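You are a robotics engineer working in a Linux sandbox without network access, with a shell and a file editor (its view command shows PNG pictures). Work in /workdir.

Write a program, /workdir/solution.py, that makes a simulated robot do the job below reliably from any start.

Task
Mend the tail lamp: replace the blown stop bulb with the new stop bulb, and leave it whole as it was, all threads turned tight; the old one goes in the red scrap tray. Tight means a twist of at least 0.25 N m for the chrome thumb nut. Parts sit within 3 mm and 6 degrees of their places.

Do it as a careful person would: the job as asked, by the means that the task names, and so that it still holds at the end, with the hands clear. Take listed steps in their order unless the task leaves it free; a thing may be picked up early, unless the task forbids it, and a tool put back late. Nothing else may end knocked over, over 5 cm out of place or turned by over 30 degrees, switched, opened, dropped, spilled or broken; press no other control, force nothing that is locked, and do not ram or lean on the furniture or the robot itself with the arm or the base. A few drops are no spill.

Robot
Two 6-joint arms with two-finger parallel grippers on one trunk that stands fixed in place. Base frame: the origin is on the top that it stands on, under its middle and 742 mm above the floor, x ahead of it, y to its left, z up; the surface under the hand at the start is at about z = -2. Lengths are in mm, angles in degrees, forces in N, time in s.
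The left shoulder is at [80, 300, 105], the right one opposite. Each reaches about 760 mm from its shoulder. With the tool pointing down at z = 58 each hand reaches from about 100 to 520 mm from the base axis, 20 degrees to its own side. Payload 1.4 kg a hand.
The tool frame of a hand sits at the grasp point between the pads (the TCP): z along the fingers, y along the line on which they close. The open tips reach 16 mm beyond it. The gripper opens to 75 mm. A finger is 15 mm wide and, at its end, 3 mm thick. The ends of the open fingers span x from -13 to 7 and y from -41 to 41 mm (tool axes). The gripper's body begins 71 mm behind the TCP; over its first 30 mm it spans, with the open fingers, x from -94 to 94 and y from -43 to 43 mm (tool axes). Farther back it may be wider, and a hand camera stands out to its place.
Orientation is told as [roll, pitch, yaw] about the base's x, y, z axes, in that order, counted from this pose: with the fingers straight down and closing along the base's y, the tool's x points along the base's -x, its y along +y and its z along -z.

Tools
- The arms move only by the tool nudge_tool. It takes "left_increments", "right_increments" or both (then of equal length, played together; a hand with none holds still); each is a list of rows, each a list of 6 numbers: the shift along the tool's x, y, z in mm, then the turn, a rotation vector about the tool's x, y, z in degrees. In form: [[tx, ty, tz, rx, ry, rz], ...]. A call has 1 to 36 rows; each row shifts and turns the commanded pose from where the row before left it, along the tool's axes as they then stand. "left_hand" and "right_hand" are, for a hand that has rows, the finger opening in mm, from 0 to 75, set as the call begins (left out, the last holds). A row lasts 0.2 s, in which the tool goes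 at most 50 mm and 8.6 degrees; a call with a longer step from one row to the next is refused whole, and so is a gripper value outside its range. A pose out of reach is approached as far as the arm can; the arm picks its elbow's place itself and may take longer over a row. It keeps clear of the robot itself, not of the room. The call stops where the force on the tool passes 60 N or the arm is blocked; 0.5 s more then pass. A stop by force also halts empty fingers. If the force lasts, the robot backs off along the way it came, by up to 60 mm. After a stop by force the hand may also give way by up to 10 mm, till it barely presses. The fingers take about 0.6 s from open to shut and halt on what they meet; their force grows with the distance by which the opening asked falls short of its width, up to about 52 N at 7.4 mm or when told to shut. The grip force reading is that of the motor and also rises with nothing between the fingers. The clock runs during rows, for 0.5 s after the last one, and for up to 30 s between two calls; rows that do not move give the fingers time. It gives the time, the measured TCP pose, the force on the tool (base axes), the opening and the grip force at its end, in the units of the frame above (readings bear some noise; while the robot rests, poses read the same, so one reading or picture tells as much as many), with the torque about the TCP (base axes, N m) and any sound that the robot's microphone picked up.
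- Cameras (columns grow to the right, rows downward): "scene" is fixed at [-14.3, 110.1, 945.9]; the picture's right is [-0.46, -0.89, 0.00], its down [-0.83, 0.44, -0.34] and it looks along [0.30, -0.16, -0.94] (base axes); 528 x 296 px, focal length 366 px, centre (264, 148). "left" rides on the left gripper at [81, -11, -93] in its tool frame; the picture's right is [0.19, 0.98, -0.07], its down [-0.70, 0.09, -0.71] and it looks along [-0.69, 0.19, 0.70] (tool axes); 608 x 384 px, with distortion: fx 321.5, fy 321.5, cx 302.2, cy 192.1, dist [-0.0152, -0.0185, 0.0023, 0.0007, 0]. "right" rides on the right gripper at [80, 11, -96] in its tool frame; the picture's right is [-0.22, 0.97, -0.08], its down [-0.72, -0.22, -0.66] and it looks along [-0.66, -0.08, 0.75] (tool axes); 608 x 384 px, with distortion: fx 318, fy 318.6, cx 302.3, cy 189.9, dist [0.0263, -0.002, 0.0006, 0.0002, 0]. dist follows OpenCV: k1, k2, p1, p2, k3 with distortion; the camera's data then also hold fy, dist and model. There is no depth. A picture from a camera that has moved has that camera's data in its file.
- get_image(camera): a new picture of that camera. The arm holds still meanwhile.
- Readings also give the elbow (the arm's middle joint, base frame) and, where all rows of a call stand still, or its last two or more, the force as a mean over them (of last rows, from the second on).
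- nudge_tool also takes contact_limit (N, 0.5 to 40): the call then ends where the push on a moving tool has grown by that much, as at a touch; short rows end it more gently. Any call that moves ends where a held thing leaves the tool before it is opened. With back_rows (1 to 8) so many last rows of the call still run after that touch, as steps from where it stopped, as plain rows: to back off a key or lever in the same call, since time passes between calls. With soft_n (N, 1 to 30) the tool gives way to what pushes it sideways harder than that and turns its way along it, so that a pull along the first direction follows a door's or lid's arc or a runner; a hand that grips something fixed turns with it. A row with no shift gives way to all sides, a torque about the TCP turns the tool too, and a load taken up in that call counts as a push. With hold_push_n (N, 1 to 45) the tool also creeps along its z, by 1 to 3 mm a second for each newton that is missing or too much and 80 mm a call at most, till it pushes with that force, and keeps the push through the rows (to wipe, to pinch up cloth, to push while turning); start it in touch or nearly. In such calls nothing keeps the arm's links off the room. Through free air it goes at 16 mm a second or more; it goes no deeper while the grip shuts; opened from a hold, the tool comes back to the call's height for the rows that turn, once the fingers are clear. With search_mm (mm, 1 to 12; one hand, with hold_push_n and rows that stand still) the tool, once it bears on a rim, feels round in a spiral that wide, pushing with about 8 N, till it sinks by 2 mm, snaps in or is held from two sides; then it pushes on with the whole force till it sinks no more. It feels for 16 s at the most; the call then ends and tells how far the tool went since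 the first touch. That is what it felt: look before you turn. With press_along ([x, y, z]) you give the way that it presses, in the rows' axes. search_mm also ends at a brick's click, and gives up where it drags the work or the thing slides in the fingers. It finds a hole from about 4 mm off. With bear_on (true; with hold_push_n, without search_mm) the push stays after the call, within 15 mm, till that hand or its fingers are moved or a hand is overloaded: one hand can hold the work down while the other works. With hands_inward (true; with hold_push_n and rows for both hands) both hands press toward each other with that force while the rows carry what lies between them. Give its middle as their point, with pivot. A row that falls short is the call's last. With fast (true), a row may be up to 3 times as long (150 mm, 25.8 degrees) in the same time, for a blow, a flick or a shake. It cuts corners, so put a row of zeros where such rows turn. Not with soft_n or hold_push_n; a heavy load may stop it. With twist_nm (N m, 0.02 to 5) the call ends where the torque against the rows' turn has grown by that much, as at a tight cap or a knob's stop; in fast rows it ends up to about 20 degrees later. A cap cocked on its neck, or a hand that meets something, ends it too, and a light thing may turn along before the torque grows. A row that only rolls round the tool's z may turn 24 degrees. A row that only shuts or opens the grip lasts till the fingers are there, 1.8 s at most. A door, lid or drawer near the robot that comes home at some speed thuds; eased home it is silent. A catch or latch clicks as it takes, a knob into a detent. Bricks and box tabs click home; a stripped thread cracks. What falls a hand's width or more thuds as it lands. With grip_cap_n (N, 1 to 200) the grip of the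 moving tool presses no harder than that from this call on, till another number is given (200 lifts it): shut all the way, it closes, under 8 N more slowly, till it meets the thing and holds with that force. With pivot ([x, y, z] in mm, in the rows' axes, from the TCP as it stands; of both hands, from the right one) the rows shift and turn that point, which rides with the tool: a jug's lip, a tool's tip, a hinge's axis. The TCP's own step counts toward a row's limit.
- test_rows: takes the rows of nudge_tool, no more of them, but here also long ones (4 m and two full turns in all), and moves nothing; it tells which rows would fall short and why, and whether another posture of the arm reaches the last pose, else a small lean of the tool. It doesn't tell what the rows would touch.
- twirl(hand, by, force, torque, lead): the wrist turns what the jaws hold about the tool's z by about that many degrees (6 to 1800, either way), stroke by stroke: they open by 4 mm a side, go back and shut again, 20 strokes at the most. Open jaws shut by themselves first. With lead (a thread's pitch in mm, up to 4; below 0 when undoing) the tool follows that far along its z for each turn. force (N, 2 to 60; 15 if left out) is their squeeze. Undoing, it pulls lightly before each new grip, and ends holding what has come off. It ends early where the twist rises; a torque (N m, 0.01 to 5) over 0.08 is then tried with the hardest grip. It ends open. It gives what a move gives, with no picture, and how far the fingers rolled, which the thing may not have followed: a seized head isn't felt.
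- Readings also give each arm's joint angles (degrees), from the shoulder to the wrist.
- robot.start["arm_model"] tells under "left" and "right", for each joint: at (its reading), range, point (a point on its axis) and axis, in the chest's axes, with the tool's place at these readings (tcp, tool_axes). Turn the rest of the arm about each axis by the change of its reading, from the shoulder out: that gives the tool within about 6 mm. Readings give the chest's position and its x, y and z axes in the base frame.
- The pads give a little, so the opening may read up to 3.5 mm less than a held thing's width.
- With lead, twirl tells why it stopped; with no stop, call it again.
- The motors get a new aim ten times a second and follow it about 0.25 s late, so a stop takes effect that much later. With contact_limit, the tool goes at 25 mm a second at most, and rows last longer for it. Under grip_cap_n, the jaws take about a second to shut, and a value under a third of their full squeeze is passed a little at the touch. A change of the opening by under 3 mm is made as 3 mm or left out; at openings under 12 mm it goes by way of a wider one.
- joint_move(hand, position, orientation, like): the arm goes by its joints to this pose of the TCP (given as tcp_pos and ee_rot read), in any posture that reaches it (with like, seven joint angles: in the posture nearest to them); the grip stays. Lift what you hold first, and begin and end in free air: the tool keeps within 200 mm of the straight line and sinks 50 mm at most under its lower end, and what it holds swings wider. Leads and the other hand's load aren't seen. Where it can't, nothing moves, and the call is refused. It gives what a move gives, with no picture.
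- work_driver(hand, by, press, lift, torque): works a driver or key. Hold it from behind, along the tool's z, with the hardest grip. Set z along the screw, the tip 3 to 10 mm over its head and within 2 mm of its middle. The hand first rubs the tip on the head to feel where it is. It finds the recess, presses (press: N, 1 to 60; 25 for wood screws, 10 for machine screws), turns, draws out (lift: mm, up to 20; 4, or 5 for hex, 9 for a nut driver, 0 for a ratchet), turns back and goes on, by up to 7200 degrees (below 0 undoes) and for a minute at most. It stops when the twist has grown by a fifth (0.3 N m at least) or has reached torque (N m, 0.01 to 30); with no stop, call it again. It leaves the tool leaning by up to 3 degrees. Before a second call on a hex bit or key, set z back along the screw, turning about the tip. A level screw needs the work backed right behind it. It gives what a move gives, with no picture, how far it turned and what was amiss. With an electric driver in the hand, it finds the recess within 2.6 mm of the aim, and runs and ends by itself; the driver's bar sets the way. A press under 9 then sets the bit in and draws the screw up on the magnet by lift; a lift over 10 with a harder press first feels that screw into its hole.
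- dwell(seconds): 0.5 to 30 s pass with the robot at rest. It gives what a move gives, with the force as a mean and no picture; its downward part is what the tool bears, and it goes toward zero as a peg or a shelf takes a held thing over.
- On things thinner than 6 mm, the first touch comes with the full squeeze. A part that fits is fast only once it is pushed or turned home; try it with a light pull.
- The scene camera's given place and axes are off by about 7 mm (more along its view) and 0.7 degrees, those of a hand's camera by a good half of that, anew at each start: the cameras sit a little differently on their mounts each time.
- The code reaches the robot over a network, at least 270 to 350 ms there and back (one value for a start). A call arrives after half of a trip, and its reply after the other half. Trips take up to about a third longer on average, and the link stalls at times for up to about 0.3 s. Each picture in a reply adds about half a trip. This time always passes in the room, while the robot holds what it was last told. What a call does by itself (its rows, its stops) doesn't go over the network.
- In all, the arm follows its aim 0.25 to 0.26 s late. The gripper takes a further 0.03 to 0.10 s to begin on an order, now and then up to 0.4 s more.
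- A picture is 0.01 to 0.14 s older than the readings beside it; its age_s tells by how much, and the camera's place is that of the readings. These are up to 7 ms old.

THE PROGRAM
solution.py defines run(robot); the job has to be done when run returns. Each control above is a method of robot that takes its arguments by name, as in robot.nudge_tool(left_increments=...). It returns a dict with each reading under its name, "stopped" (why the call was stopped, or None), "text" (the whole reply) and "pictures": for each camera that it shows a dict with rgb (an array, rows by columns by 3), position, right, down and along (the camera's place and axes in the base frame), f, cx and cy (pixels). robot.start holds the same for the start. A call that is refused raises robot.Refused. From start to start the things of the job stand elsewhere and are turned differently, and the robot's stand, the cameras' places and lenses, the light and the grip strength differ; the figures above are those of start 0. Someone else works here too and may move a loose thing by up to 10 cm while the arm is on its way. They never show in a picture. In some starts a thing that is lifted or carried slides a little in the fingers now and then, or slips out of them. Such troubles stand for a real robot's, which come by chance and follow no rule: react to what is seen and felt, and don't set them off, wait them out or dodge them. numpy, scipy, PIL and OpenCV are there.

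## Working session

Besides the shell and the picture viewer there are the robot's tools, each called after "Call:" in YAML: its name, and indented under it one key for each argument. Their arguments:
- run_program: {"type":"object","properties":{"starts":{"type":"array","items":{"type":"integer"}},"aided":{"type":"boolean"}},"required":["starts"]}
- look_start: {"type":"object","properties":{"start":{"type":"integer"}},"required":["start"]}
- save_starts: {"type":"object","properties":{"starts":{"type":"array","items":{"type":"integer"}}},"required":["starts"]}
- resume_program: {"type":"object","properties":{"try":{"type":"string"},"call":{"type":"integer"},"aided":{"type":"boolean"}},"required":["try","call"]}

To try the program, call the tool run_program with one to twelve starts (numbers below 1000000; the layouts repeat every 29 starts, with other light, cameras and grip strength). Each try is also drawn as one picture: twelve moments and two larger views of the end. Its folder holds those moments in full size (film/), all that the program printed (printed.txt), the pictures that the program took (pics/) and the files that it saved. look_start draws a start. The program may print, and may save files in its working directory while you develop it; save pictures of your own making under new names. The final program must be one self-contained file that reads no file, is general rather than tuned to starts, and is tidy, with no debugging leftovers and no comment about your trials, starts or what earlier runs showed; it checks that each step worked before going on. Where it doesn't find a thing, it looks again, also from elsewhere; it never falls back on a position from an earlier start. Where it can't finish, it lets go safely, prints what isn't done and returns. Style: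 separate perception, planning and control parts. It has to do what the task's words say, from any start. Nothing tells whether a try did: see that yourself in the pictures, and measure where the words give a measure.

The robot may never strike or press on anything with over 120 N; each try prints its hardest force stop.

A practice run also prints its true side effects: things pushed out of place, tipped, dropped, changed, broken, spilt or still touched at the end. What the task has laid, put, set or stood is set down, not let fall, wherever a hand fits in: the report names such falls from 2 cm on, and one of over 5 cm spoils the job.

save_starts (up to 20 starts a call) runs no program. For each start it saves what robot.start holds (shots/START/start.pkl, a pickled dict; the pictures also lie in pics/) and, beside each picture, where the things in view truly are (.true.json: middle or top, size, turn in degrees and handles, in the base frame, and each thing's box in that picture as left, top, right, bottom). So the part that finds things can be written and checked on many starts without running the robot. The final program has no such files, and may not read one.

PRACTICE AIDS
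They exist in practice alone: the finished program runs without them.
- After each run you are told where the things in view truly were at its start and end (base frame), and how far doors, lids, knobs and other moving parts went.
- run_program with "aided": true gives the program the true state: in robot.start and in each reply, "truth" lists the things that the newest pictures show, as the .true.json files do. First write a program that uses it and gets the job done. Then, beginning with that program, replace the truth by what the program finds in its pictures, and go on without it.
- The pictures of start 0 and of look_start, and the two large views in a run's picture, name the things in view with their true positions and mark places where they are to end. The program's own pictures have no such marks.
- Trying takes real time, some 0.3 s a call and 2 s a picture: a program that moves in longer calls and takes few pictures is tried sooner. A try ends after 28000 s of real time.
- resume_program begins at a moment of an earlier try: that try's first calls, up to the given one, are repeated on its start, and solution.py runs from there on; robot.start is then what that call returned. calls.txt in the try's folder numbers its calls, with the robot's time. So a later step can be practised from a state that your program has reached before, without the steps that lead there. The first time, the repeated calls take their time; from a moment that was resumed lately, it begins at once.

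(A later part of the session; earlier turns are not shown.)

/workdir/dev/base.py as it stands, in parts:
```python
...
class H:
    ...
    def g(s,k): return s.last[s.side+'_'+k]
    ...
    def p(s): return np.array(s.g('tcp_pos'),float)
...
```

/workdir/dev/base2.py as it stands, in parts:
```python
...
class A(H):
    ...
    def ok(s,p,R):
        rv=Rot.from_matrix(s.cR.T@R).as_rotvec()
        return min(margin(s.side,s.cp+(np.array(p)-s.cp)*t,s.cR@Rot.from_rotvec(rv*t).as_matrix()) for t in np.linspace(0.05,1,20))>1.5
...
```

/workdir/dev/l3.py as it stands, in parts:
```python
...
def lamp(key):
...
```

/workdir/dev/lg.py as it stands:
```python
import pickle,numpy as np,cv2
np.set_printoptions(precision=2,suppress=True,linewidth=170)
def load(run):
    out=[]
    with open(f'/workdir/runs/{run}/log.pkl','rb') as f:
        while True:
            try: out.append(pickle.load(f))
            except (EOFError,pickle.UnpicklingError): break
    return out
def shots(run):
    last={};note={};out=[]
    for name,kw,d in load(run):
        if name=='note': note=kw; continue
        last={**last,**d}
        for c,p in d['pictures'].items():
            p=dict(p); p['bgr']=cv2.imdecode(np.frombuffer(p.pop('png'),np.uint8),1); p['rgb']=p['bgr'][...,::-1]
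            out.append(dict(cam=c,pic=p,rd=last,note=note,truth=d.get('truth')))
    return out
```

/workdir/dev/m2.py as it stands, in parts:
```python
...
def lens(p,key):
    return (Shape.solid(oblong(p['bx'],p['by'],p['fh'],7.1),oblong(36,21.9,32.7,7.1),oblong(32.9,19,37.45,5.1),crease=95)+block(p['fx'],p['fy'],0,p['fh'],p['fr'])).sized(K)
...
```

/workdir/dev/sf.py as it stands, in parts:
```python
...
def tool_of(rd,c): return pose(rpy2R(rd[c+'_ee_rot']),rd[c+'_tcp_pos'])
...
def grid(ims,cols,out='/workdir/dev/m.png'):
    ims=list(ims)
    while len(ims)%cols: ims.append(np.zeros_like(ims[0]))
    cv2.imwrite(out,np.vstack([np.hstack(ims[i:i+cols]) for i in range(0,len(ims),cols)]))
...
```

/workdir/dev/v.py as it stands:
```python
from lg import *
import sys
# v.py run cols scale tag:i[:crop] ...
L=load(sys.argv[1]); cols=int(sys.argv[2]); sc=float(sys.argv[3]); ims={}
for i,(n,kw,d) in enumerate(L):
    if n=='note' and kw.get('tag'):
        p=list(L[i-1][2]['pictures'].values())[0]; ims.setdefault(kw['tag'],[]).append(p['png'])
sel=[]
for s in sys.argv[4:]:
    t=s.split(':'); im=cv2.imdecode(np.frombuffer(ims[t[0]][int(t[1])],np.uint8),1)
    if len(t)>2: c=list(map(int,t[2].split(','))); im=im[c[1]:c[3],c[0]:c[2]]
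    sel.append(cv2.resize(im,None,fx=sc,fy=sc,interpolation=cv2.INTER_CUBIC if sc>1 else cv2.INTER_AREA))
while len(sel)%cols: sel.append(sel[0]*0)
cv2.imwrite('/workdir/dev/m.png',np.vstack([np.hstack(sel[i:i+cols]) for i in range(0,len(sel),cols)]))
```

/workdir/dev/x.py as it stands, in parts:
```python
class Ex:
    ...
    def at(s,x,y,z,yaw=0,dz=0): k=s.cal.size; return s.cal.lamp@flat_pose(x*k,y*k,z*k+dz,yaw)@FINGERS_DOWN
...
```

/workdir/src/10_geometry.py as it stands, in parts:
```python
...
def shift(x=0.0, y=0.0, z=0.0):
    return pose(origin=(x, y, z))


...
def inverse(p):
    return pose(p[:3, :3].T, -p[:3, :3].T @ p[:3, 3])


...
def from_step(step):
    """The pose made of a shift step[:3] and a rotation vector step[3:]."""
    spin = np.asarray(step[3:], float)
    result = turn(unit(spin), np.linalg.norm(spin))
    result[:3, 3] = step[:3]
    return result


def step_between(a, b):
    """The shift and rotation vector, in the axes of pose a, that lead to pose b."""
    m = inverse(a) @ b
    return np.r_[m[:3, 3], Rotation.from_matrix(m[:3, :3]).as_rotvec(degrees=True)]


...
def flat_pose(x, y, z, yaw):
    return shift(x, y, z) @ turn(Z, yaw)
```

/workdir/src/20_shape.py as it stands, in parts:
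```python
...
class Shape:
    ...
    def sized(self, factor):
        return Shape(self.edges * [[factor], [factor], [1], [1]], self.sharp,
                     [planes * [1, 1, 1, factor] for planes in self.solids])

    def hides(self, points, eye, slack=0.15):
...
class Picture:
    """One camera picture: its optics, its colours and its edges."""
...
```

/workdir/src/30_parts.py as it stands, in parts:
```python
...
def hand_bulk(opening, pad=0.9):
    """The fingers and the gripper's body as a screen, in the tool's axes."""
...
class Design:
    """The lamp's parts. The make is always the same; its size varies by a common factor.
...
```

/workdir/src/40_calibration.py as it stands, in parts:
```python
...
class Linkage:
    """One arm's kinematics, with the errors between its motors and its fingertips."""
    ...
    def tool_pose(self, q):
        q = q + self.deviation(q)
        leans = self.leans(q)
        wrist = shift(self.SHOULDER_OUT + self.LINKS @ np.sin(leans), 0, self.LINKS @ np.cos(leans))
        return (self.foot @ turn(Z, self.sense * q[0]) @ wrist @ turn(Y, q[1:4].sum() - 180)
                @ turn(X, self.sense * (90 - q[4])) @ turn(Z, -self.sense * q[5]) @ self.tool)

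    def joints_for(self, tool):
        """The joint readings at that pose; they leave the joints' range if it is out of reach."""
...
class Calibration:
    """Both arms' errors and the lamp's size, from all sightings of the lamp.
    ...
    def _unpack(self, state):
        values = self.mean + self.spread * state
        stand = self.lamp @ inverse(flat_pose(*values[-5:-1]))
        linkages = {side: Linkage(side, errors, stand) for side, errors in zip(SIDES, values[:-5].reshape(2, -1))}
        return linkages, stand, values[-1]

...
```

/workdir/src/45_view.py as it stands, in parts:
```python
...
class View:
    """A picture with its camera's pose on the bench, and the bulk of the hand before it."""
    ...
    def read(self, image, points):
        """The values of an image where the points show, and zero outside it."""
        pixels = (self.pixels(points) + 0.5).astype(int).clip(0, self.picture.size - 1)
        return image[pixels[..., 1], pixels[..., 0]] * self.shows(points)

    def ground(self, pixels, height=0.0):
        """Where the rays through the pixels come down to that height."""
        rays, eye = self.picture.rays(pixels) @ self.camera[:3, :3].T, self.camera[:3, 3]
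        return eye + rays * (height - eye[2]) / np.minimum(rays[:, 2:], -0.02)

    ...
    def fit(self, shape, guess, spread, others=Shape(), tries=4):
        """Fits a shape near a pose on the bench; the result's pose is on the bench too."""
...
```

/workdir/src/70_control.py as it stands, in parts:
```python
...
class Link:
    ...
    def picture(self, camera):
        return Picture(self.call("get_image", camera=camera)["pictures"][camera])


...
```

Call:
run_program:
  starts: [59,60,61,64,68,74,75,80,85,86]
  aided: true

```text
start 59: the program ran to its end; ended at 71 s after 33 calls; force stops 0; side effects: none; picture: runs/012_start59/film.png
truly, at the start (base frame, mm): amber tail lens middle [207.0, 160.0, 67.0], turned -97.0 degrees; red tail lens middle [197.0, 80.0, 67.0], turned -97.0 degrees; chrome lamp surround middle [202.0, 120.0, 56.0], turned -97.0 degrees; new stop bulb middle [143.0, 146.0, 8.0], turned 126.0 degrees; chrome thumb nut middle [217.0, 236.0, 68.0], turned 50.0 degrees; chrome thumb nut middle [187.0, 4.0, 68.0], turned -97.0 degrees; red scrap tray middle [247.0, 306.0, 11.0], turned 127.0 degrees; insulating tape roll middle [455.0, -453.0, 6.0], turned -87.0 degrees; primer aerosol middle [437.0, -555.0, 98.0], turned -100.0 degrees; tail lamp leaflet middle [466.0, 80.0, 129.0], turned -88.0 degrees; spares block middle [151.0, -220.0, 9.0], turned -98.0 degrees; bearing grease tub middle [612.0, 607.0, 37.0], turned -17.0 degrees
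truly, at the end (base frame, mm): amber tail lens middle [207.0, 160.0, 67.0], turned -97.0 degrees; red tail lens middle [197.0, 80.0, 67.0], turned -97.0 degrees; chrome lamp surround middle [202.0, 120.0, 56.0], turned -97.0 degrees; new stop bulb middle [143.0, 146.0, 8.0], turned 126.0 degrees; chrome thumb nut middle [217.0, 236.0, 68.0], turned 50.0 degrees; chrome thumb nut middle [187.0, 4.0, 68.0], turned -97.0 degrees; red scrap tray inside top [247.0, 306.0, 2.0], turned 127.0 degrees; red scrap tray middle [247.0, 306.0, 11.0], turned 127.0 degrees; spares block middle [151.0, -220.0, 9.0], turned -98.0 degrees; insulating tape roll middle [455.0, -453.0, 6.0], turned -87.0 degrees; tail lamp leaflet middle [466.0, 80.0, 129.0], turned -88.0 degrees; primer aerosol middle [437.0, -555.0, 98.0], turned -100.0 degrees

start 60: the program ran to its end; ended at 71 s after 33 calls; force stops 0; side effects: none; picture: runs/012_start60/film.png
truly, at the start (base frame, mm): amber tail lens middle [248.0, 218.0, 61.0], turned -91.0 degrees; red tail lens middle [247.0, 141.0, 61.0], turned -91.0 degrees; chrome lamp surround middle [247.0, 180.0, 50.0], turned -91.0 degrees; new stop bulb middle [330.0, 166.0, 4.0], turned 164.0 degrees; chrome thumb nut middle [246.0, 67.0, 62.0], turned -48.0 degrees; red scrap tray inside top [293.0, 488.0, -2.0], turned -104.0 degrees; tail lamp leaflet middle [512.0, 213.0, 125.0], turned -96.0 degrees; insulating tape roll middle [567.0, -338.0, 4.0], turned -104.0 degrees; red scrap tray middle [293.0, 488.0, 6.0], turned -104.0 degrees; primer aerosol middle [608.0, -448.0, 92.0], turned -87.0 degrees; spares block middle [253.0, -92.0, 6.0], turned -127.0 degrees
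truly, at the end (base frame, mm): amber tail lens middle [248.0, 218.0, 61.0], turned -91.0 degrees; red tail lens middle [247.0, 141.0, 61.0], turned -91.0 degrees; chrome lamp surround middle [247.0, 180.0, 50.0], turned -91.0 degrees; new stop bulb middle [330.0, 166.0, 4.0], turned 164.0 degrees; chrome thumb nut middle [249.0, 292.0, 61.0], turned -91.0 degrees; chrome thumb nut middle [246.0, 67.0, 62.0], turned -48.0 degrees; red scrap tray inside top [293.0, 488.0, -2.0], turned -104.0 degrees; red scrap tray middle [293.0, 488.0, 6.0], turned -104.0 degrees; spares block middle [253.0, -92.0, 6.0], turned -127.0 degrees; tail lamp leaflet middle [512.0, 213.0, 125.0], turned -96.0 degrees; insulating tape roll middle [567.0, -338.0, 4.0], turned -104.0 degrees; primer aerosol middle [608.0, -448.0, 92.0], turned -87.0 degrees

start 61: the program ran to its end; ended at 71 s after 33 calls; force stops 0; side effects: none; picture: runs/012_start61/film.png
truly, at the start (base frame, mm): amber tail lens middle [187.0, 231.0, 66.0], turned -77.0 degrees; red tail lens middle [205.0, 150.0, 66.0], turned -77.0 degrees; chrome lamp surround middle [196.0, 191.0, 54.0], turned -77.0 degrees; new stop bulb middle [365.0, -103.0, 5.0], turned 81.0 degrees; chrome thumb nut middle [169.0, 308.0, 68.0], turned -177.0 degrees; chrome thumb nut middle [223.0, 74.0, 67.0], turned 126.0 degrees; red scrap tray inside top [148.0, 510.0, -2.0], turned -63.0 degrees; tail lamp leaflet middle [497.0, 233.0, 125.0], turned -73.0 degrees; primer aerosol middle [619.0, -351.0, 95.0], turned -42.0 degrees; insulating tape roll middle [613.0, -240.0, 3.0], turned -56.0 degrees; spares block middle [263.0, -55.0, 25.0], turned -40.0 degrees; red scrap tray middle [148.0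, 510.0, 7.0], turned -63.0 degrees
truly, at the end (base frame, mm): amber tail lens middle [187.0, 231.0, 66.0], turned -77.0 degrees; red tail lens middle [205.0, 150.0, 66.0], turned -77.0 degrees; chrome lamp surround middle [196.0, 191.0, 54.0], turned -77.0 degrees; new stop bulb middle [365.0, -103.0, 5.0], turned 81.0 degrees; chrome thumb nut middle [169.0, 308.0, 68.0], turned -177.0 degrees; chrome thumb nut middle [223.0, 74.0, 67.0], turned 126.0 degrees; red scrap tray inside top [148.0, 510.0, -2.0], turned -63.0 degrees; red scrap tray middle [148.0, 510.0, 7.0], turned -63.0 degrees; spares block middle [263.0, -55.0, 25.0], turned -40.0 degrees; tail lamp leaflet middle [497.0, 233.0, 125.0], turned -73.0 degrees; insulating tape roll middle [613.0, -240.0, 3.0], turned -56.0 degrees

start 64: the program ran to its end; ended at 68 s after 33 calls; force stops 0; side effects: none; picture: runs/012_start64/film.png
truly, at the start (base frame, mm): amber tail lens middle [193.0, 211.0, 72.0], turned -99.0 degrees; red tail lens middle [180.0, 127.0, 72.0], turned -99.0 degrees; chrome lamp surround middle [186.0, 169.0, 60.0], turned -99.0 degrees; new stop bulb middle [264.0, -37.0, 10.0], turned 62.0 degrees; chrome thumb nut middle [205.0, 291.0, 73.0], turned 40.0 degrees; chrome thumb nut middle [167.0, 46.0, 73.0], turned -99.0 degrees; red scrap tray inside top [243.0, 350.0, 3.0], turned 165.0 degrees; insulating tape roll middle [439.0, -357.0, 9.0], turned 49.0 degrees; red scrap tray middle [243.0, 350.0, 11.0], turned 165.0 degrees; tail lamp leaflet middle [442.0, 236.0, 122.0], turned -85.0 degrees; primer aerosol middle [401.0, -461.0, 92.0], turned -122.0 degrees; spares block middle [157.0, -88.0, 31.0], turned -134.0 degrees
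truly, at the end (base frame, mm): amber tail lens middle [193.0, 211.0, 72.0], turned -99.0 degrees; red tail lens middle [180.0, 127.0, 72.0], turned -99.0 degrees; chrome lamp surround middle [186.0, 169.0, 60.0], turned -99.0 degrees; new stop bulb middle [264.0, -37.0, 10.0], turned 62.0 degrees; chrome thumb nut middle [205.0, 291.0, 73.0], turned 40.0 degrees; chrome thumb nut middle [167.0, 46.0, 73.0], turned -99.0 degrees; red scrap tray inside top [243.0, 350.0, 3.0], turned 165.0 degrees; red scrap tray middle [243.0, 350.0, 11.0], turned 165.0 degrees; tail lamp leaflet middle [442.0, 236.0, 122.0], turned -85.0 degrees; spares block middle [157.0, -88.0, 31.0], turned -134.0 degrees; primer aerosol middle [401.0, -461.0, 92.0], turned -122.0 degrees; insulating tape roll middle [439.0, -357.0, 9.0], turned 49.0 degrees

start 68: the program ran to its end; ended at 71 s after 33 calls; force stops 0; side effects: none; picture: runs/012_start68/film.png
truly, at the start (base frame, mm): amber tail lens middle [295.0, -44.0, 59.0], turned -104.0 degrees; red tail lens middle [277.0, -118.0, 59.0], turned -104.0 degrees; chrome lamp surround middle [286.0, -81.0, 49.0], turned -104.0 degrees; new stop bulb middle [340.0, -67.0, 4.0], turned -150.0 degrees; chrome thumb nut middle [312.0, 26.0, 61.0], turned 109.0 degrees; chrome thumb nut middle [260.0, -188.0, 61.0], turned -170.0 degrees; red scrap tray inside top [407.0, 213.0, -2.0], turned -109.0 degrees; red scrap tray middle [407.0, 213.0, 6.0], turned -109.0 degrees; tail lamp leaflet middle [572.0, -127.0, 130.0], turned -98.0 degrees; insulating tape roll middle [473.0, -627.0, 4.0], turned -144.0 degrees; bearing grease tub middle [716.0, 451.0, 35.0], turned -76.0 degrees
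truly, at the end (base frame, mm): amber tail lens middle [295.0, -44.0, 59.0], turned -104.0 degrees; red tail lens middle [277.0, -118.0, 59.0], turned -104.0 degrees; chrome lamp surround middle [286.0, -81.0, 49.0], turned -104.0 degrees; new stop bulb middle [340.0, -67.0, 4.0], turned -150.0 degrees; chrome thumb nut middle [312.0, 26.0, 61.0], turned 109.0 degrees; chrome thumb nut middle [260.0, -188.0, 61.0], turned -170.0 degrees; red scrap tray inside top [407.0, 213.0, -2.0], turned -109.0 degrees; spares block middle [182.0, -416.0, 5.0], turned -123.0 degrees; red scrap tray middle [407.0, 213.0, 6.0], turned -109.0 degrees; tail lamp leaflet middle [572.0, -127.0, 130.0], turned -98.0 degrees

start 74: the program ran to its end; ended at 71 s after 33 calls; force stops 0; side effects: none; picture: runs/012_start74/film.png
truly, at the start (base frame, mm): amber tail lens middle [273.0, 37.0, 67.0], turned -83.0 degrees; red tail lens middle [283.0, -49.0, 67.0], turned -83.0 degrees; chrome lamp surround middle [278.0, -6.0, 54.0], turned -83.0 degrees; new stop bulb middle [208.0, -319.0, 3.0], turned -133.0 degrees; chrome thumb nut middle [263.0, 119.0, 69.0], turned 111.0 degrees; chrome thumb nut middle [292.0, -131.0, 69.0], turned -15.0 degrees; red scrap tray inside top [246.0, 179.0, -4.0], turned -72.0 degrees; spares block middle [378.0, -305.0, 5.0], turned -116.0 degrees; red scrap tray middle [246.0, 179.0, 5.0], turned -72.0 degrees; tail lamp leaflet middle [479.0, -15.0, 133.0], turned -86.0 degrees; bearing grease tub middle [526.0, 614.0, 36.0], turned -87.0 degrees; primer aerosol middle [650.0, -556.0, 89.0], turned -83.0 degrees
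truly, at the end (base frame, mm): amber tail lens middle [273.0, 37.0, 67.0], turned -83.0 degrees; red tail lens middle [283.0, -49.0, 67.0], turned -83.0 degrees; chrome lamp surround middle [278.0, -6.0, 54.0], turned -83.0 degrees; new stop bulb middle [208.0, -319.0, 3.0], turned -133.0 degrees; chrome thumb nut middle [263.0, 119.0, 69.0], turned 111.0 degrees; chrome thumb nut middle [292.0, -131.0, 69.0], turned -15.0 degrees; red scrap tray inside top [246.0, 179.0, -4.0], turned -72.0 degrees; red scrap tray middle [246.0, 179.0, 5.0], turned -72.0 degrees; spares block middle [378.0, -305.0, 5.0], turned -116.0 degrees; tail lamp leaflet middle [479.0, -15.0, 133.0], turned -86.0 degrees

start 75: the program ran to its end; ended at 68 s after 33 calls; force stops 0; side effects: none; picture: runs/012_start75/film.png
truly, at the start (base frame, mm): amber tail lens middle [217.0, 36.0, 64.0], turned -93.0 degrees; red tail lens middle [213.0, -45.0, 64.0], turned -93.0 degrees; chrome lamp surround middle [215.0, -4.0, 52.0], turned -93.0 degrees; new stop bulb middle [299.0, -110.0, 5.0], turned 20.0 degrees; chrome thumb nut middle [221.0, 113.0, 66.0], turned -164.0 degrees; chrome thumb nut middle [209.0, -121.0, 64.0], turned -93.0 degrees; red scrap tray inside top [217.0, 188.0, -2.0], turned 82.0 degrees; spares block middle [199.0, -315.0, 24.0], turned 126.0 degrees; red scrap tray middle [217.0, 188.0, 7.0], turned 82.0 degrees; tail lamp leaflet middle [430.0, -9.0, 118.0], turned -92.0 degrees; insulating tape roll middle [516.0, -547.0, 4.0], turned -41.0 degrees; bearing grease tub middle [544.0, 578.0, 36.0], turned -86.0 degrees; primer aerosol middle [502.0, -642.0, 87.0], turned -72.0 degrees
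truly, at the end (base frame, mm): amber tail lens middle [217.0, 36.0, 64.0], turned -93.0 degrees; red tail lens middle [213.0, -45.0, 64.0], turned -93.0 degrees; chrome lamp surround middle [215.0, -4.0, 52.0], turned -93.0 degrees; new stop bulb middle [299.0, -110.0, 5.0], turned 20.0 degrees; chrome thumb nut middle [221.0, 113.0, 66.0], turned -164.0 degrees; chrome thumb nut middle [209.0, -121.0, 64.0], turned -93.0 degrees; red scrap tray inside top [217.0, 188.0, -2.0], turned 82.0 degrees; spares block middle [199.0, -315.0, 24.0], turned 126.0 degrees; red scrap tray middle [217.0, 188.0, 7.0], turned 82.0 degrees; tail lamp leaflet middle [430.0, -9.0, 118.0], turned -92.0 degrees; insulating tape roll middle [516.0, -547.0, 4.0], turned -41.0 degrees

start 80: the program ran to its end; ended at 72 s after 33 calls; force stops 0; side effects: none; picture: runs/012_start80/film.png
truly, at the start (base frame, mm): amber tail lens middle [253.0, -90.0, 66.0], turned -55.0 degrees; red tail lens middle [302.0, -161.0, 66.0], turned -55.0 degrees; chrome lamp surround middle [278.0, -126.0, 54.0], turned -55.0 degrees; new stop bulb middle [259.0, -414.0, 4.0], turned 162.0 degrees; chrome thumb nut middle [207.0, -23.0, 69.0], turned 118.0 degrees; chrome thumb nut middle [348.0, -228.0, 67.0], turned -55.0 degrees; red scrap tray inside top [109.0, 138.0, -4.0], turned -64.0 degrees; spares block middle [470.0, -321.0, 25.0], turned -27.0 degrees; red scrap tray middle [109.0, 138.0, 5.0], turned -64.0 degrees; tail lamp leaflet middle [512.0, -6.0, 128.0], turned -45.0 degrees; bearing grease tub middle [216.0, 589.0, 36.0], turned -63.0 degrees; insulating tape roll middle [785.0, -354.0, 2.0], turned 143.0 degrees
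truly, at the end (base frame, mm): amber tail lens middle [253.0, -90.0, 66.0], turned -55.0 degrees; red tail lens middle [302.0, -161.0, 66.0], turned -55.0 degrees; chrome lamp surround middle [278.0, -126.0, 54.0], turned -55.0 degrees; new stop bulb middle [259.0, -414.0, 4.0], turned 162.0 degrees; chrome thumb nut middle [207.0, -23.0, 69.0], turned 118.0 degrees; chrome thumb nut middle [348.0, -228.0, 67.0], turned -55.0 degrees; red scrap tray inside top [109.0, 138.0, -4.0], turned -64.0 degrees; red scrap tray middle [109.0, 138.0, 5.0], turned -64.0 degrees; spares block middle [470.0, -321.0, 25.0], turned -27.0 degrees; bearing grease tub middle [216.0, 589.0, 36.0], turned -63.0 degrees; tail lamp leaflet middle [512.0, -6.0, 128.0], turned -45.0 degrees

start 85: the program ran to its end; ended at 67 s after 33 calls; force stops 0; side effects: none; picture: runs/012_start85/film.png
truly, at the start (base frame, mm): amber tail lens middle [198.0, 186.0, 55.0], turned -80.0 degrees; red tail lens middle [211.0, 112.0, 55.0], turned -80.0 degrees; chrome lamp surround middle [204.0, 149.0, 44.0], turned -80.0 degrees; new stop bulb middle [247.0, -13.0, 0.0], turned 99.0 degrees; chrome thumb nut middle [185.0, 257.0, 56.0], turned -80.0 degrees; chrome thumb nut middle [223.0, 41.0, 56.0], turned -80.0 degrees; tail lamp leaflet middle [444.0, 105.0, 123.0], turned -77.0 degrees; red scrap tray middle [188.0, 465.0, 4.0], turned -84.0 degrees; spares block middle [298.0, -106.0, 1.0], turned -28.0 degrees; primer aerosol middle [632.0, -421.0, 91.0], turned -61.0 degrees; insulating tape roll middle [666.0, -295.0, 0.0], turned -43.0 degrees
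truly, at the end (base frame, mm): amber tail lens middle [198.0, 186.0, 55.0], turned -80.0 degrees; red tail lens middle [211.0, 112.0, 55.0], turned -80.0 degrees; chrome lamp surround middle [204.0, 149.0, 44.0], turned -80.0 degrees; new stop bulb middle [247.0, -13.0, 0.0], turned 99.0 degrees; chrome thumb nut middle [185.0, 257.0, 56.0], turned -80.0 degrees; chrome thumb nut middle [223.0, 41.0, 56.0], turned -80.0 degrees; red scrap tray inside top [188.0, 465.0, -6.0], turned -84.0 degrees; red scrap tray middle [188.0, 465.0, 4.0], turned -84.0 degrees; spares block middle [298.0, -106.0, 1.0], turned -28.0 degrees; tail lamp leaflet middle [444.0, 105.0, 123.0], turned -77.0 degrees

start 86: the program ran to its end; ended at 66 s after 33 calls; force stops 0; side effects: none; picture: runs/012_start86/film.png
truly, at the start (base frame, mm): amber tail lens middle [294.0, 100.0, 65.0], turned -134.0 degrees; red tail lens middle [238.0, 43.0, 65.0], turned -134.0 degrees; chrome lamp surround middle [266.0, 72.0, 54.0], turned -134.0 degrees; new stop bulb middle [86.0, 2.0, 7.0], turned 172.0 degrees; chrome thumb nut middle [347.0, 154.0, 66.0], turned 90.0 degrees; chrome thumb nut middle [186.0, -11.0, 66.0], turned 36.0 degrees; red scrap tray inside top [501.0, 284.0, 0.0], turned -144.0 degrees; red scrap tray middle [501.0, 284.0, 9.0], turned -144.0 degrees; tail lamp leaflet middle [412.0, -113.0, 125.0], turned -116.0 degrees; spares block middle [98.0, -141.0, 27.0], turned 83.0 degrees
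truly, at the end (base frame, mm): amber tail lens middle [294.0, 100.0, 65.0], turned -134.0 degrees; red tail lens middle [238.0, 43.0, 65.0], turned -134.0 degrees; chrome lamp surround middle [266.0, 72.0, 54.0], turned -134.0 degrees; new stop bulb middle [86.0, 2.0, 7.0], turned 172.0 degrees; chrome thumb nut middle [347.0, 154.0, 66.0], turned 90.0 degrees; chrome thumb nut middle [186.0, -11.0, 66.0], turned 36.0 degrees; red scrap tray inside top [501.0, 284.0, 0.0], turned -144.0 degrees; spares block middle [98.0, -141.0, 27.0], turned 83.0 degrees; insulating tape roll middle [196.0, -504.0, 7.0], turned -111.0 degrees; tail lamp leaflet middle [412.0, -113.0, 125.0], turned -116.0 degrees; red scrap tray middle [501.0, 284.0, 9.0], turned -144.0 degrees
```

```bash
cd /workdir
for d in runs/012_*; do echo -n "$d: "; grep "^look" $d/trace.txt | awk '{printf "%s/%s ",$5,$6}'; echo; done; cd dev; python3 v.py 012_start75 3 0.66 survey:0 survey:1 survey:2 survey:4 survey:5 survey:6
```

```text
runs/012_start59: 0.58/432 0.66/306 0.55/485 0.67/392 0.65/540 0.67/306 0.0/0 0.62/322 0.63/593 0.62/393 0.61/60 0.62/295 0.0/0 0.0/0 
runs/012_start60: 0.51/496 0.57/390 0.64/477 0.5/389 0.55/597 0.66/539 0.58/214 0.74/465 0.61/659 0.62/328 0.46/82 0.6/279 0.0/0 0.0/0 
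runs/012_start61: 0.49/606 0.49/601 0.64/487 0.67/343 0.61/384 0.67/271 0.0/0 0.71/521 0.63/707 0.56/313 0.0/0 0.62/245 0.0/0 0.0/0 
runs/012_start64: 0.59/596 0.7/427 0.72/327 0.64/360 0.76/401 0.75/155 0.94/8 0.65/450 0.61/649 0.56/498 0.82/12 0.64/291 0.0/0 0.0/0 
runs/012_start68: 0.65/422 0.71/303 0.63/597 0.62/277 0.64/263 0.65/152 0.0/0 0.61/461 0.66/508 0.69/273 0.65/442 0.61/370 0.72/290 0.0/0 
runs/012_start74: 0.5/424 0.7/397 0.61/622 0.62/436 0.65/357 0.62/232 0.0/0 0.55/564 0.54/586 0.7/334 0.57/342 0.61/380 0.61/305 0.0/0 
runs/012_start75: 0.5/472 0.66/304 0.57/566 0.57/311 0.58/480 0.64/153 0.0/0 0.64/398 0.55/580 0.55/348 0.61/283 0.65/437 0.65/139 0.0/0 
runs/012_start80: 0.41/358 0.54/573 0.59/604 0.54/133 0.6/271 0.0/0 0.0/0 0.66/530 0.68/313 0.67/445 0.66/407 0.67/515 0.66/467 0.62/124 
runs/012_start85: 0.52/443 0.64/278 0.5/523 0.59/404 0.58/425 0.68/185 0.0/0 0.54/403 0.55/559 0.62/276 0.47/45 0.54/267 0.0/0 0.0/0 
runs/012_start86: 0.56/442 0.57/487 0.68/244 0.58/370 0.55/380 0.57/358 0.0/0 0.6/304 0.58/523 0.56/584 0.43/36 0.52/253 0.49/74 0.0/0 
```

View /workdir/dev/m.png

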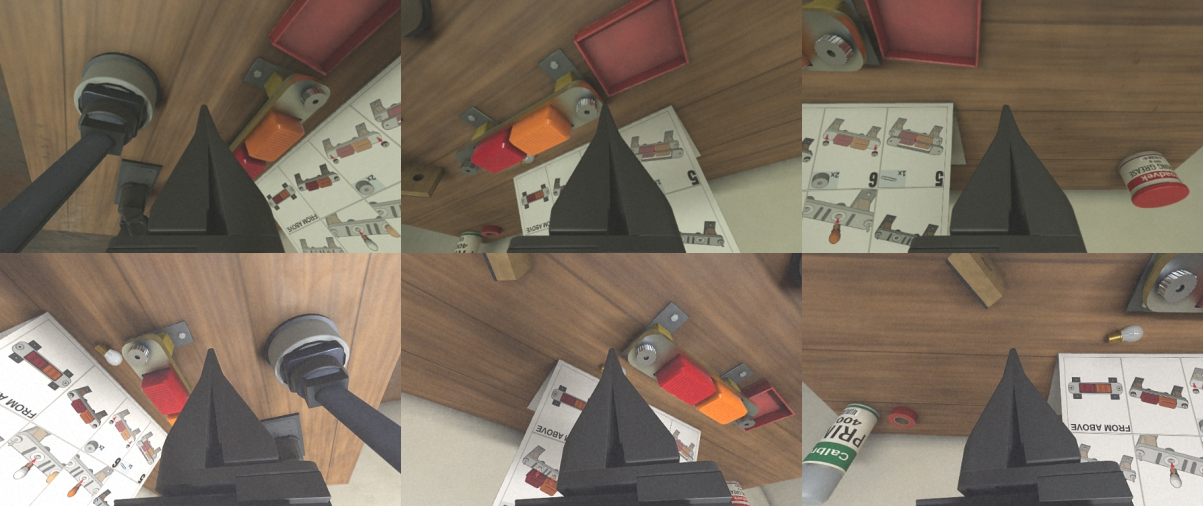

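```bash
cd /workdir && cat > dev/sv.py <<'E'
from sf import *
import glob
for f in sorted(glob.glob('/workdir/src/4*')): exec(open(f).read())
D=Design(); WHOLE=D.body+D.nut.at(shift(115,0,62.4))+D.nut.at(shift(-115,0,62.4))+D.surround.at(shift(0,0,52.7))+D.lens.at(shift(39.65,0,49.7))
RUNS=[59,60,61,64,68,74,75,80,85,86]
def survey(s):
    run=f'012_start{s}'; d=pickle.load(open(f'/workdir/runs/{run}/end.pkl','rb')); cal=Calibration.__new__(Calibration); cal.__dict__=d['cal']; cal.linkages=cal._unpack(cal.state)[0]
    V=[]; T={}; sh=WHOLE.sized(cal.size)
    for o in shots(run):
        c=o['cam']; p=Picture(o['pic'])
        for t in o['truth'] or []: T[t['name']]=t
        if c=='scene': v=View(p,cal.stand@p.stated)
        else:
            q=Linkage(c).joints_for(tool_of(o['rd'],c)); v=View(p,cal.linkages[c].tool_pose(q)@cal.mounts[c],hand_bulk(o['rd'][c+'_gripper_width']).at(inverse(cal.mounts[c])))
        if c=='scene':
            f=v.fit(sh,cal.lamp,[15,15,.01,.01,.01,1]); v.camera=cal.lamp@inverse(f.place)
        v.name=c; V.append(v)
    t=T['chrome lamp surround']; G=cal.lamp@inverse(flat_pose(*t['centre'][:2],T['red scrap tray']['foot_top_z'][0],t['yaw']))
    return cal,V,T,G
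E
cat > dev/p2.py <<'E'
from sv import *
def bare(v,lampshape):
    pic=v.picture; step=4
    px=np.stack(np.meshgrid(np.arange(step/2-.5,pic.size[0],step),np.arange(step/2-.5,pic.size[1],step)),-1); g=v.ground(px.reshape(-1,2))
    hid=(v.hand.at(v.camera)+lampshape).hides(g,v.camera[:3,3]); ok=(~hid&(g[:,0]>60)&(g[:,0]<420)&(abs(g[:,1])<550)).reshape(px.shape[:2])
    k=7 if v.name!='scene' else 3
    tone=np.log(cv2.GaussianBlur(cv2.medianBlur(pic.rgb.astype(np.uint8),k).astype(np.float32),(0,0),k/6)+8)
    tint=tone[...,:2]-tone[...,1:]
    S=cv2.resize(tint,ok.shape[::-1],interpolation=cv2.INTER_NEAREST)[ok]
    return tone,tint,S
ims=[]
for s,idx in ((75,(3,15,16)),(85,(3,15,16)),(61,(3,15,8))):
    cal,V,T,G=survey(s); ls=WHOLE.sized(cal.size).at(cal.lamp); B=[bare(v,ls) for v in V]
    for i in idx:
        v=V[i]; S=np.vstack([b[2] for b,w in zip(B,V) if w.name==v.name]); m=np.median(S,0); C=np.eye(2)*.06**2
        for _ in range(4):
            d=S-m; k=(d@np.linalg.inv(C)*d).sum(1)<7; m=S[k].mean(0); C=np.cov(S[k].T)*1.1
        print(s,v.name,m,np.sqrt(np.linalg.eigvalsh(C)),k.mean().round(2))
        tone,tint,_=B[i]; d=tint-m; d=np.sqrt((d@np.linalg.inv(C)*d).sum(2)); e=cv2.morphologyEx(tone.mean(2),cv2.MORPH_GRADIENT,np.ones((3,3)))
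        im=v.picture.rgb[...,::-1].copy(); im[d>3]=im[d>3]*.5+[60,60,0]; im[d>4.5]=im[d>4.5]*.5+[127,0,0]; im[e>.12]=[0,0,255]
        ims.append(cv2.resize(im.astype(np.uint8),(400,250),interpolation=cv2.INTER_AREA))
grid(ims,3)
E
cd dev; python3 p2.py
```

```text
75 scene [0.25 0.32] [0.01 0.03] 0.58
75 right [0.19 0.18] [0.01 0.04] 0.75
75 right [0.19 0.18] [0.01 0.04] 0.75
85 scene [0.06 0.29] [0.01 0.04] 0.56
85 right [0.03 0.38] [0.01 0.05] 0.79
85 right [0.03 0.38] [0.01 0.05] 0.79
61 scene [0.16 0.2 ] [0.01 0.03] 0.69
61 right [0.06 0.26] [0.   0.03] 0.83
61 left [0.04 0.25] [0.   0.03] 0.72
```

View /workdir/dev/m.png

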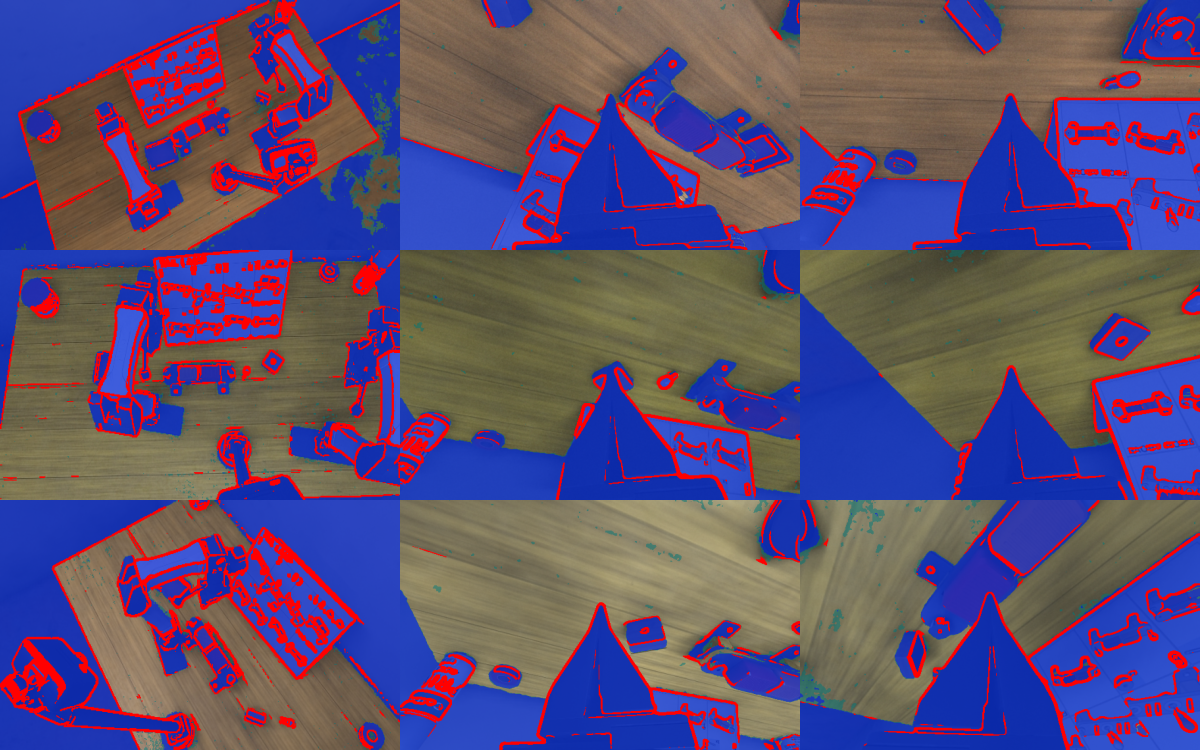

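```bash
cd /workdir
cat > dev/k2.py <<'E'
from sv import *
def rows(run,side):
    N=Linkage(side); L=load(run); T=tool_of(L[0][2],side); out=[]; seg=0
    for name,kw,d in L[1:]:
        if name=='nudge_tool' and side+'_increments' in kw:
            if d['stopped'] or 'out of reach' in d['text'] or 'hold_push_n' in kw: seg+=1; T=tool_of(d,side); continue
            for r in kw[side+'_increments']: T=T@from_step(np.array(r))
            q=N.joints_for(tool_of(d,side)); P=N.tool_pose(q)
            J=np.array([(step_between(P,N.tool_pose(q+e*.01)).reshape(2,3)@P[:3,:3].T).ravel() for e in np.eye(6)])*100*([.0573]*3+[1]*3)
            out.append((seg,N.joints_for(T)-q,-J@np.r_[d.get(side+'_mean force',d[side+'_force']),d[side+'_torque']]))
    return out
for run,side in (('009_start0','right'),('010_start0','right'),('011_start0','right'),('008_start0','left'),('005_start9','left'),('005_start4','right')):
    R=rows(run,side)[:60]; s=np.array([r[0] for r in R]); A=np.array([r[1] for r in R]); B=np.array([r[2] for r in R]); m=B.mean(0)
    for k in set(s): A[s==k]-=A[s==k].mean(0); B[s==k]-=B[s==k].mean(0)
    K=(A*B).sum(0)/(A*A).sum(0); print(run,'K Nm/deg',K,'res deg',((B-K*A)/K).std(0),'mean deg',m/K)
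E
cd dev; python3 k2.py; sed -n '/#31 /,/#35 /p' ../runs/010_start0/trace.txt | cut -c1-130 | grep -v "^   T"
```

```text
009_start0 K Nm/deg [ 0.62  1.45  1.38 -0.15 -0.   -0.04] res deg [  0.29   0.52   0.28   2.37 193.53   1.64] mean deg [ 0.2  -0.43 -0.47  0.28 -9.81  0.22]
010_start0 K Nm/deg [-0.07  0.78  1.18  0.1  -0.01  0.01] res deg [2.85 0.78 0.38 3.8  8.01 7.72] mean deg [0.2  0.25 0.33 1.62 0.19 2.34]
011_start0 K Nm/deg [-0.43 -0.11 -0.03 -0.15  0.26  0.01] res deg [0.42 1.31 8.51 1.06 0.49 7.53] mean deg [  1.14  -3.91 -29.22  -4.53   0.31  30.07]
008_start0 K Nm/deg [ 0.09  0.4   1.52 -0.3  -0.   -0.04] res deg [ 3.05  1.61  0.34  1.73 48.51  2.9 ] mean deg [-0.49 -0.28  0.13 -0.76  2.68  0.39]
005_start9 K Nm/deg [ 0.28 -0.57  1.45 -0.93 -0.    0.15] res deg [ 0.7   0.44  0.48  0.73 25.01  0.9 ] mean deg [ 0.08  0.12 -0.05  0.05  5.23  0.05]
005_start4 K Nm/deg [ 0.43 -0.46  1.59 -1.38  0.03  0.18] res deg [0.44 0.46 0.35 0.4  3.45 0.58] mean deg [ 0.1   0.17 -0.1   0.09  0.31 -0.04]
  #31 nudge hold_push_n=6 search_mm=5 right=5 t=662.7 [ 293.2 -204.4   81.2] [  2.3  -0.4 112.9] [-3.   0.6  8.9] w 22.6 30.1 >> t
SEARCH [ 0.05 -0.07 -5.27 -0.93  1.06  0.96]
  #32 get_i camera=right 
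look on 32 right 0.59 266 play [ 0.61  0.02 -0.06 -0.51 -0.37  0.36] stand [-11.03  -6.07   3.71] 253.6
  #33 nudge twist_nm=0.2 right=26 t=673.3 [ 291.  -203.8   81.7] [ -1.8   3.2 -64.3] [-0.4 -3.6 10.2] w 22.4 30.4 
TURNED 0 [ 1.76  0.8   1.71  0.14  0.85 -1.62] [-0.01 -0.2   0.04]
  #34 nudge right=5 t=675.2 [ 291.  -203.9   82.1] [ -2.    3.4 -63.6] [-5.1 -2.2  2.5] w 22.4 29.6 
PULL 0.3582899815627911
  #35 nudge right=3 t=676.8 [ 291.  -203.7   81.8] [ -2.    3.4 -63.6] [-0.6 -2.1 10.1] w 22.4 29.4 
```

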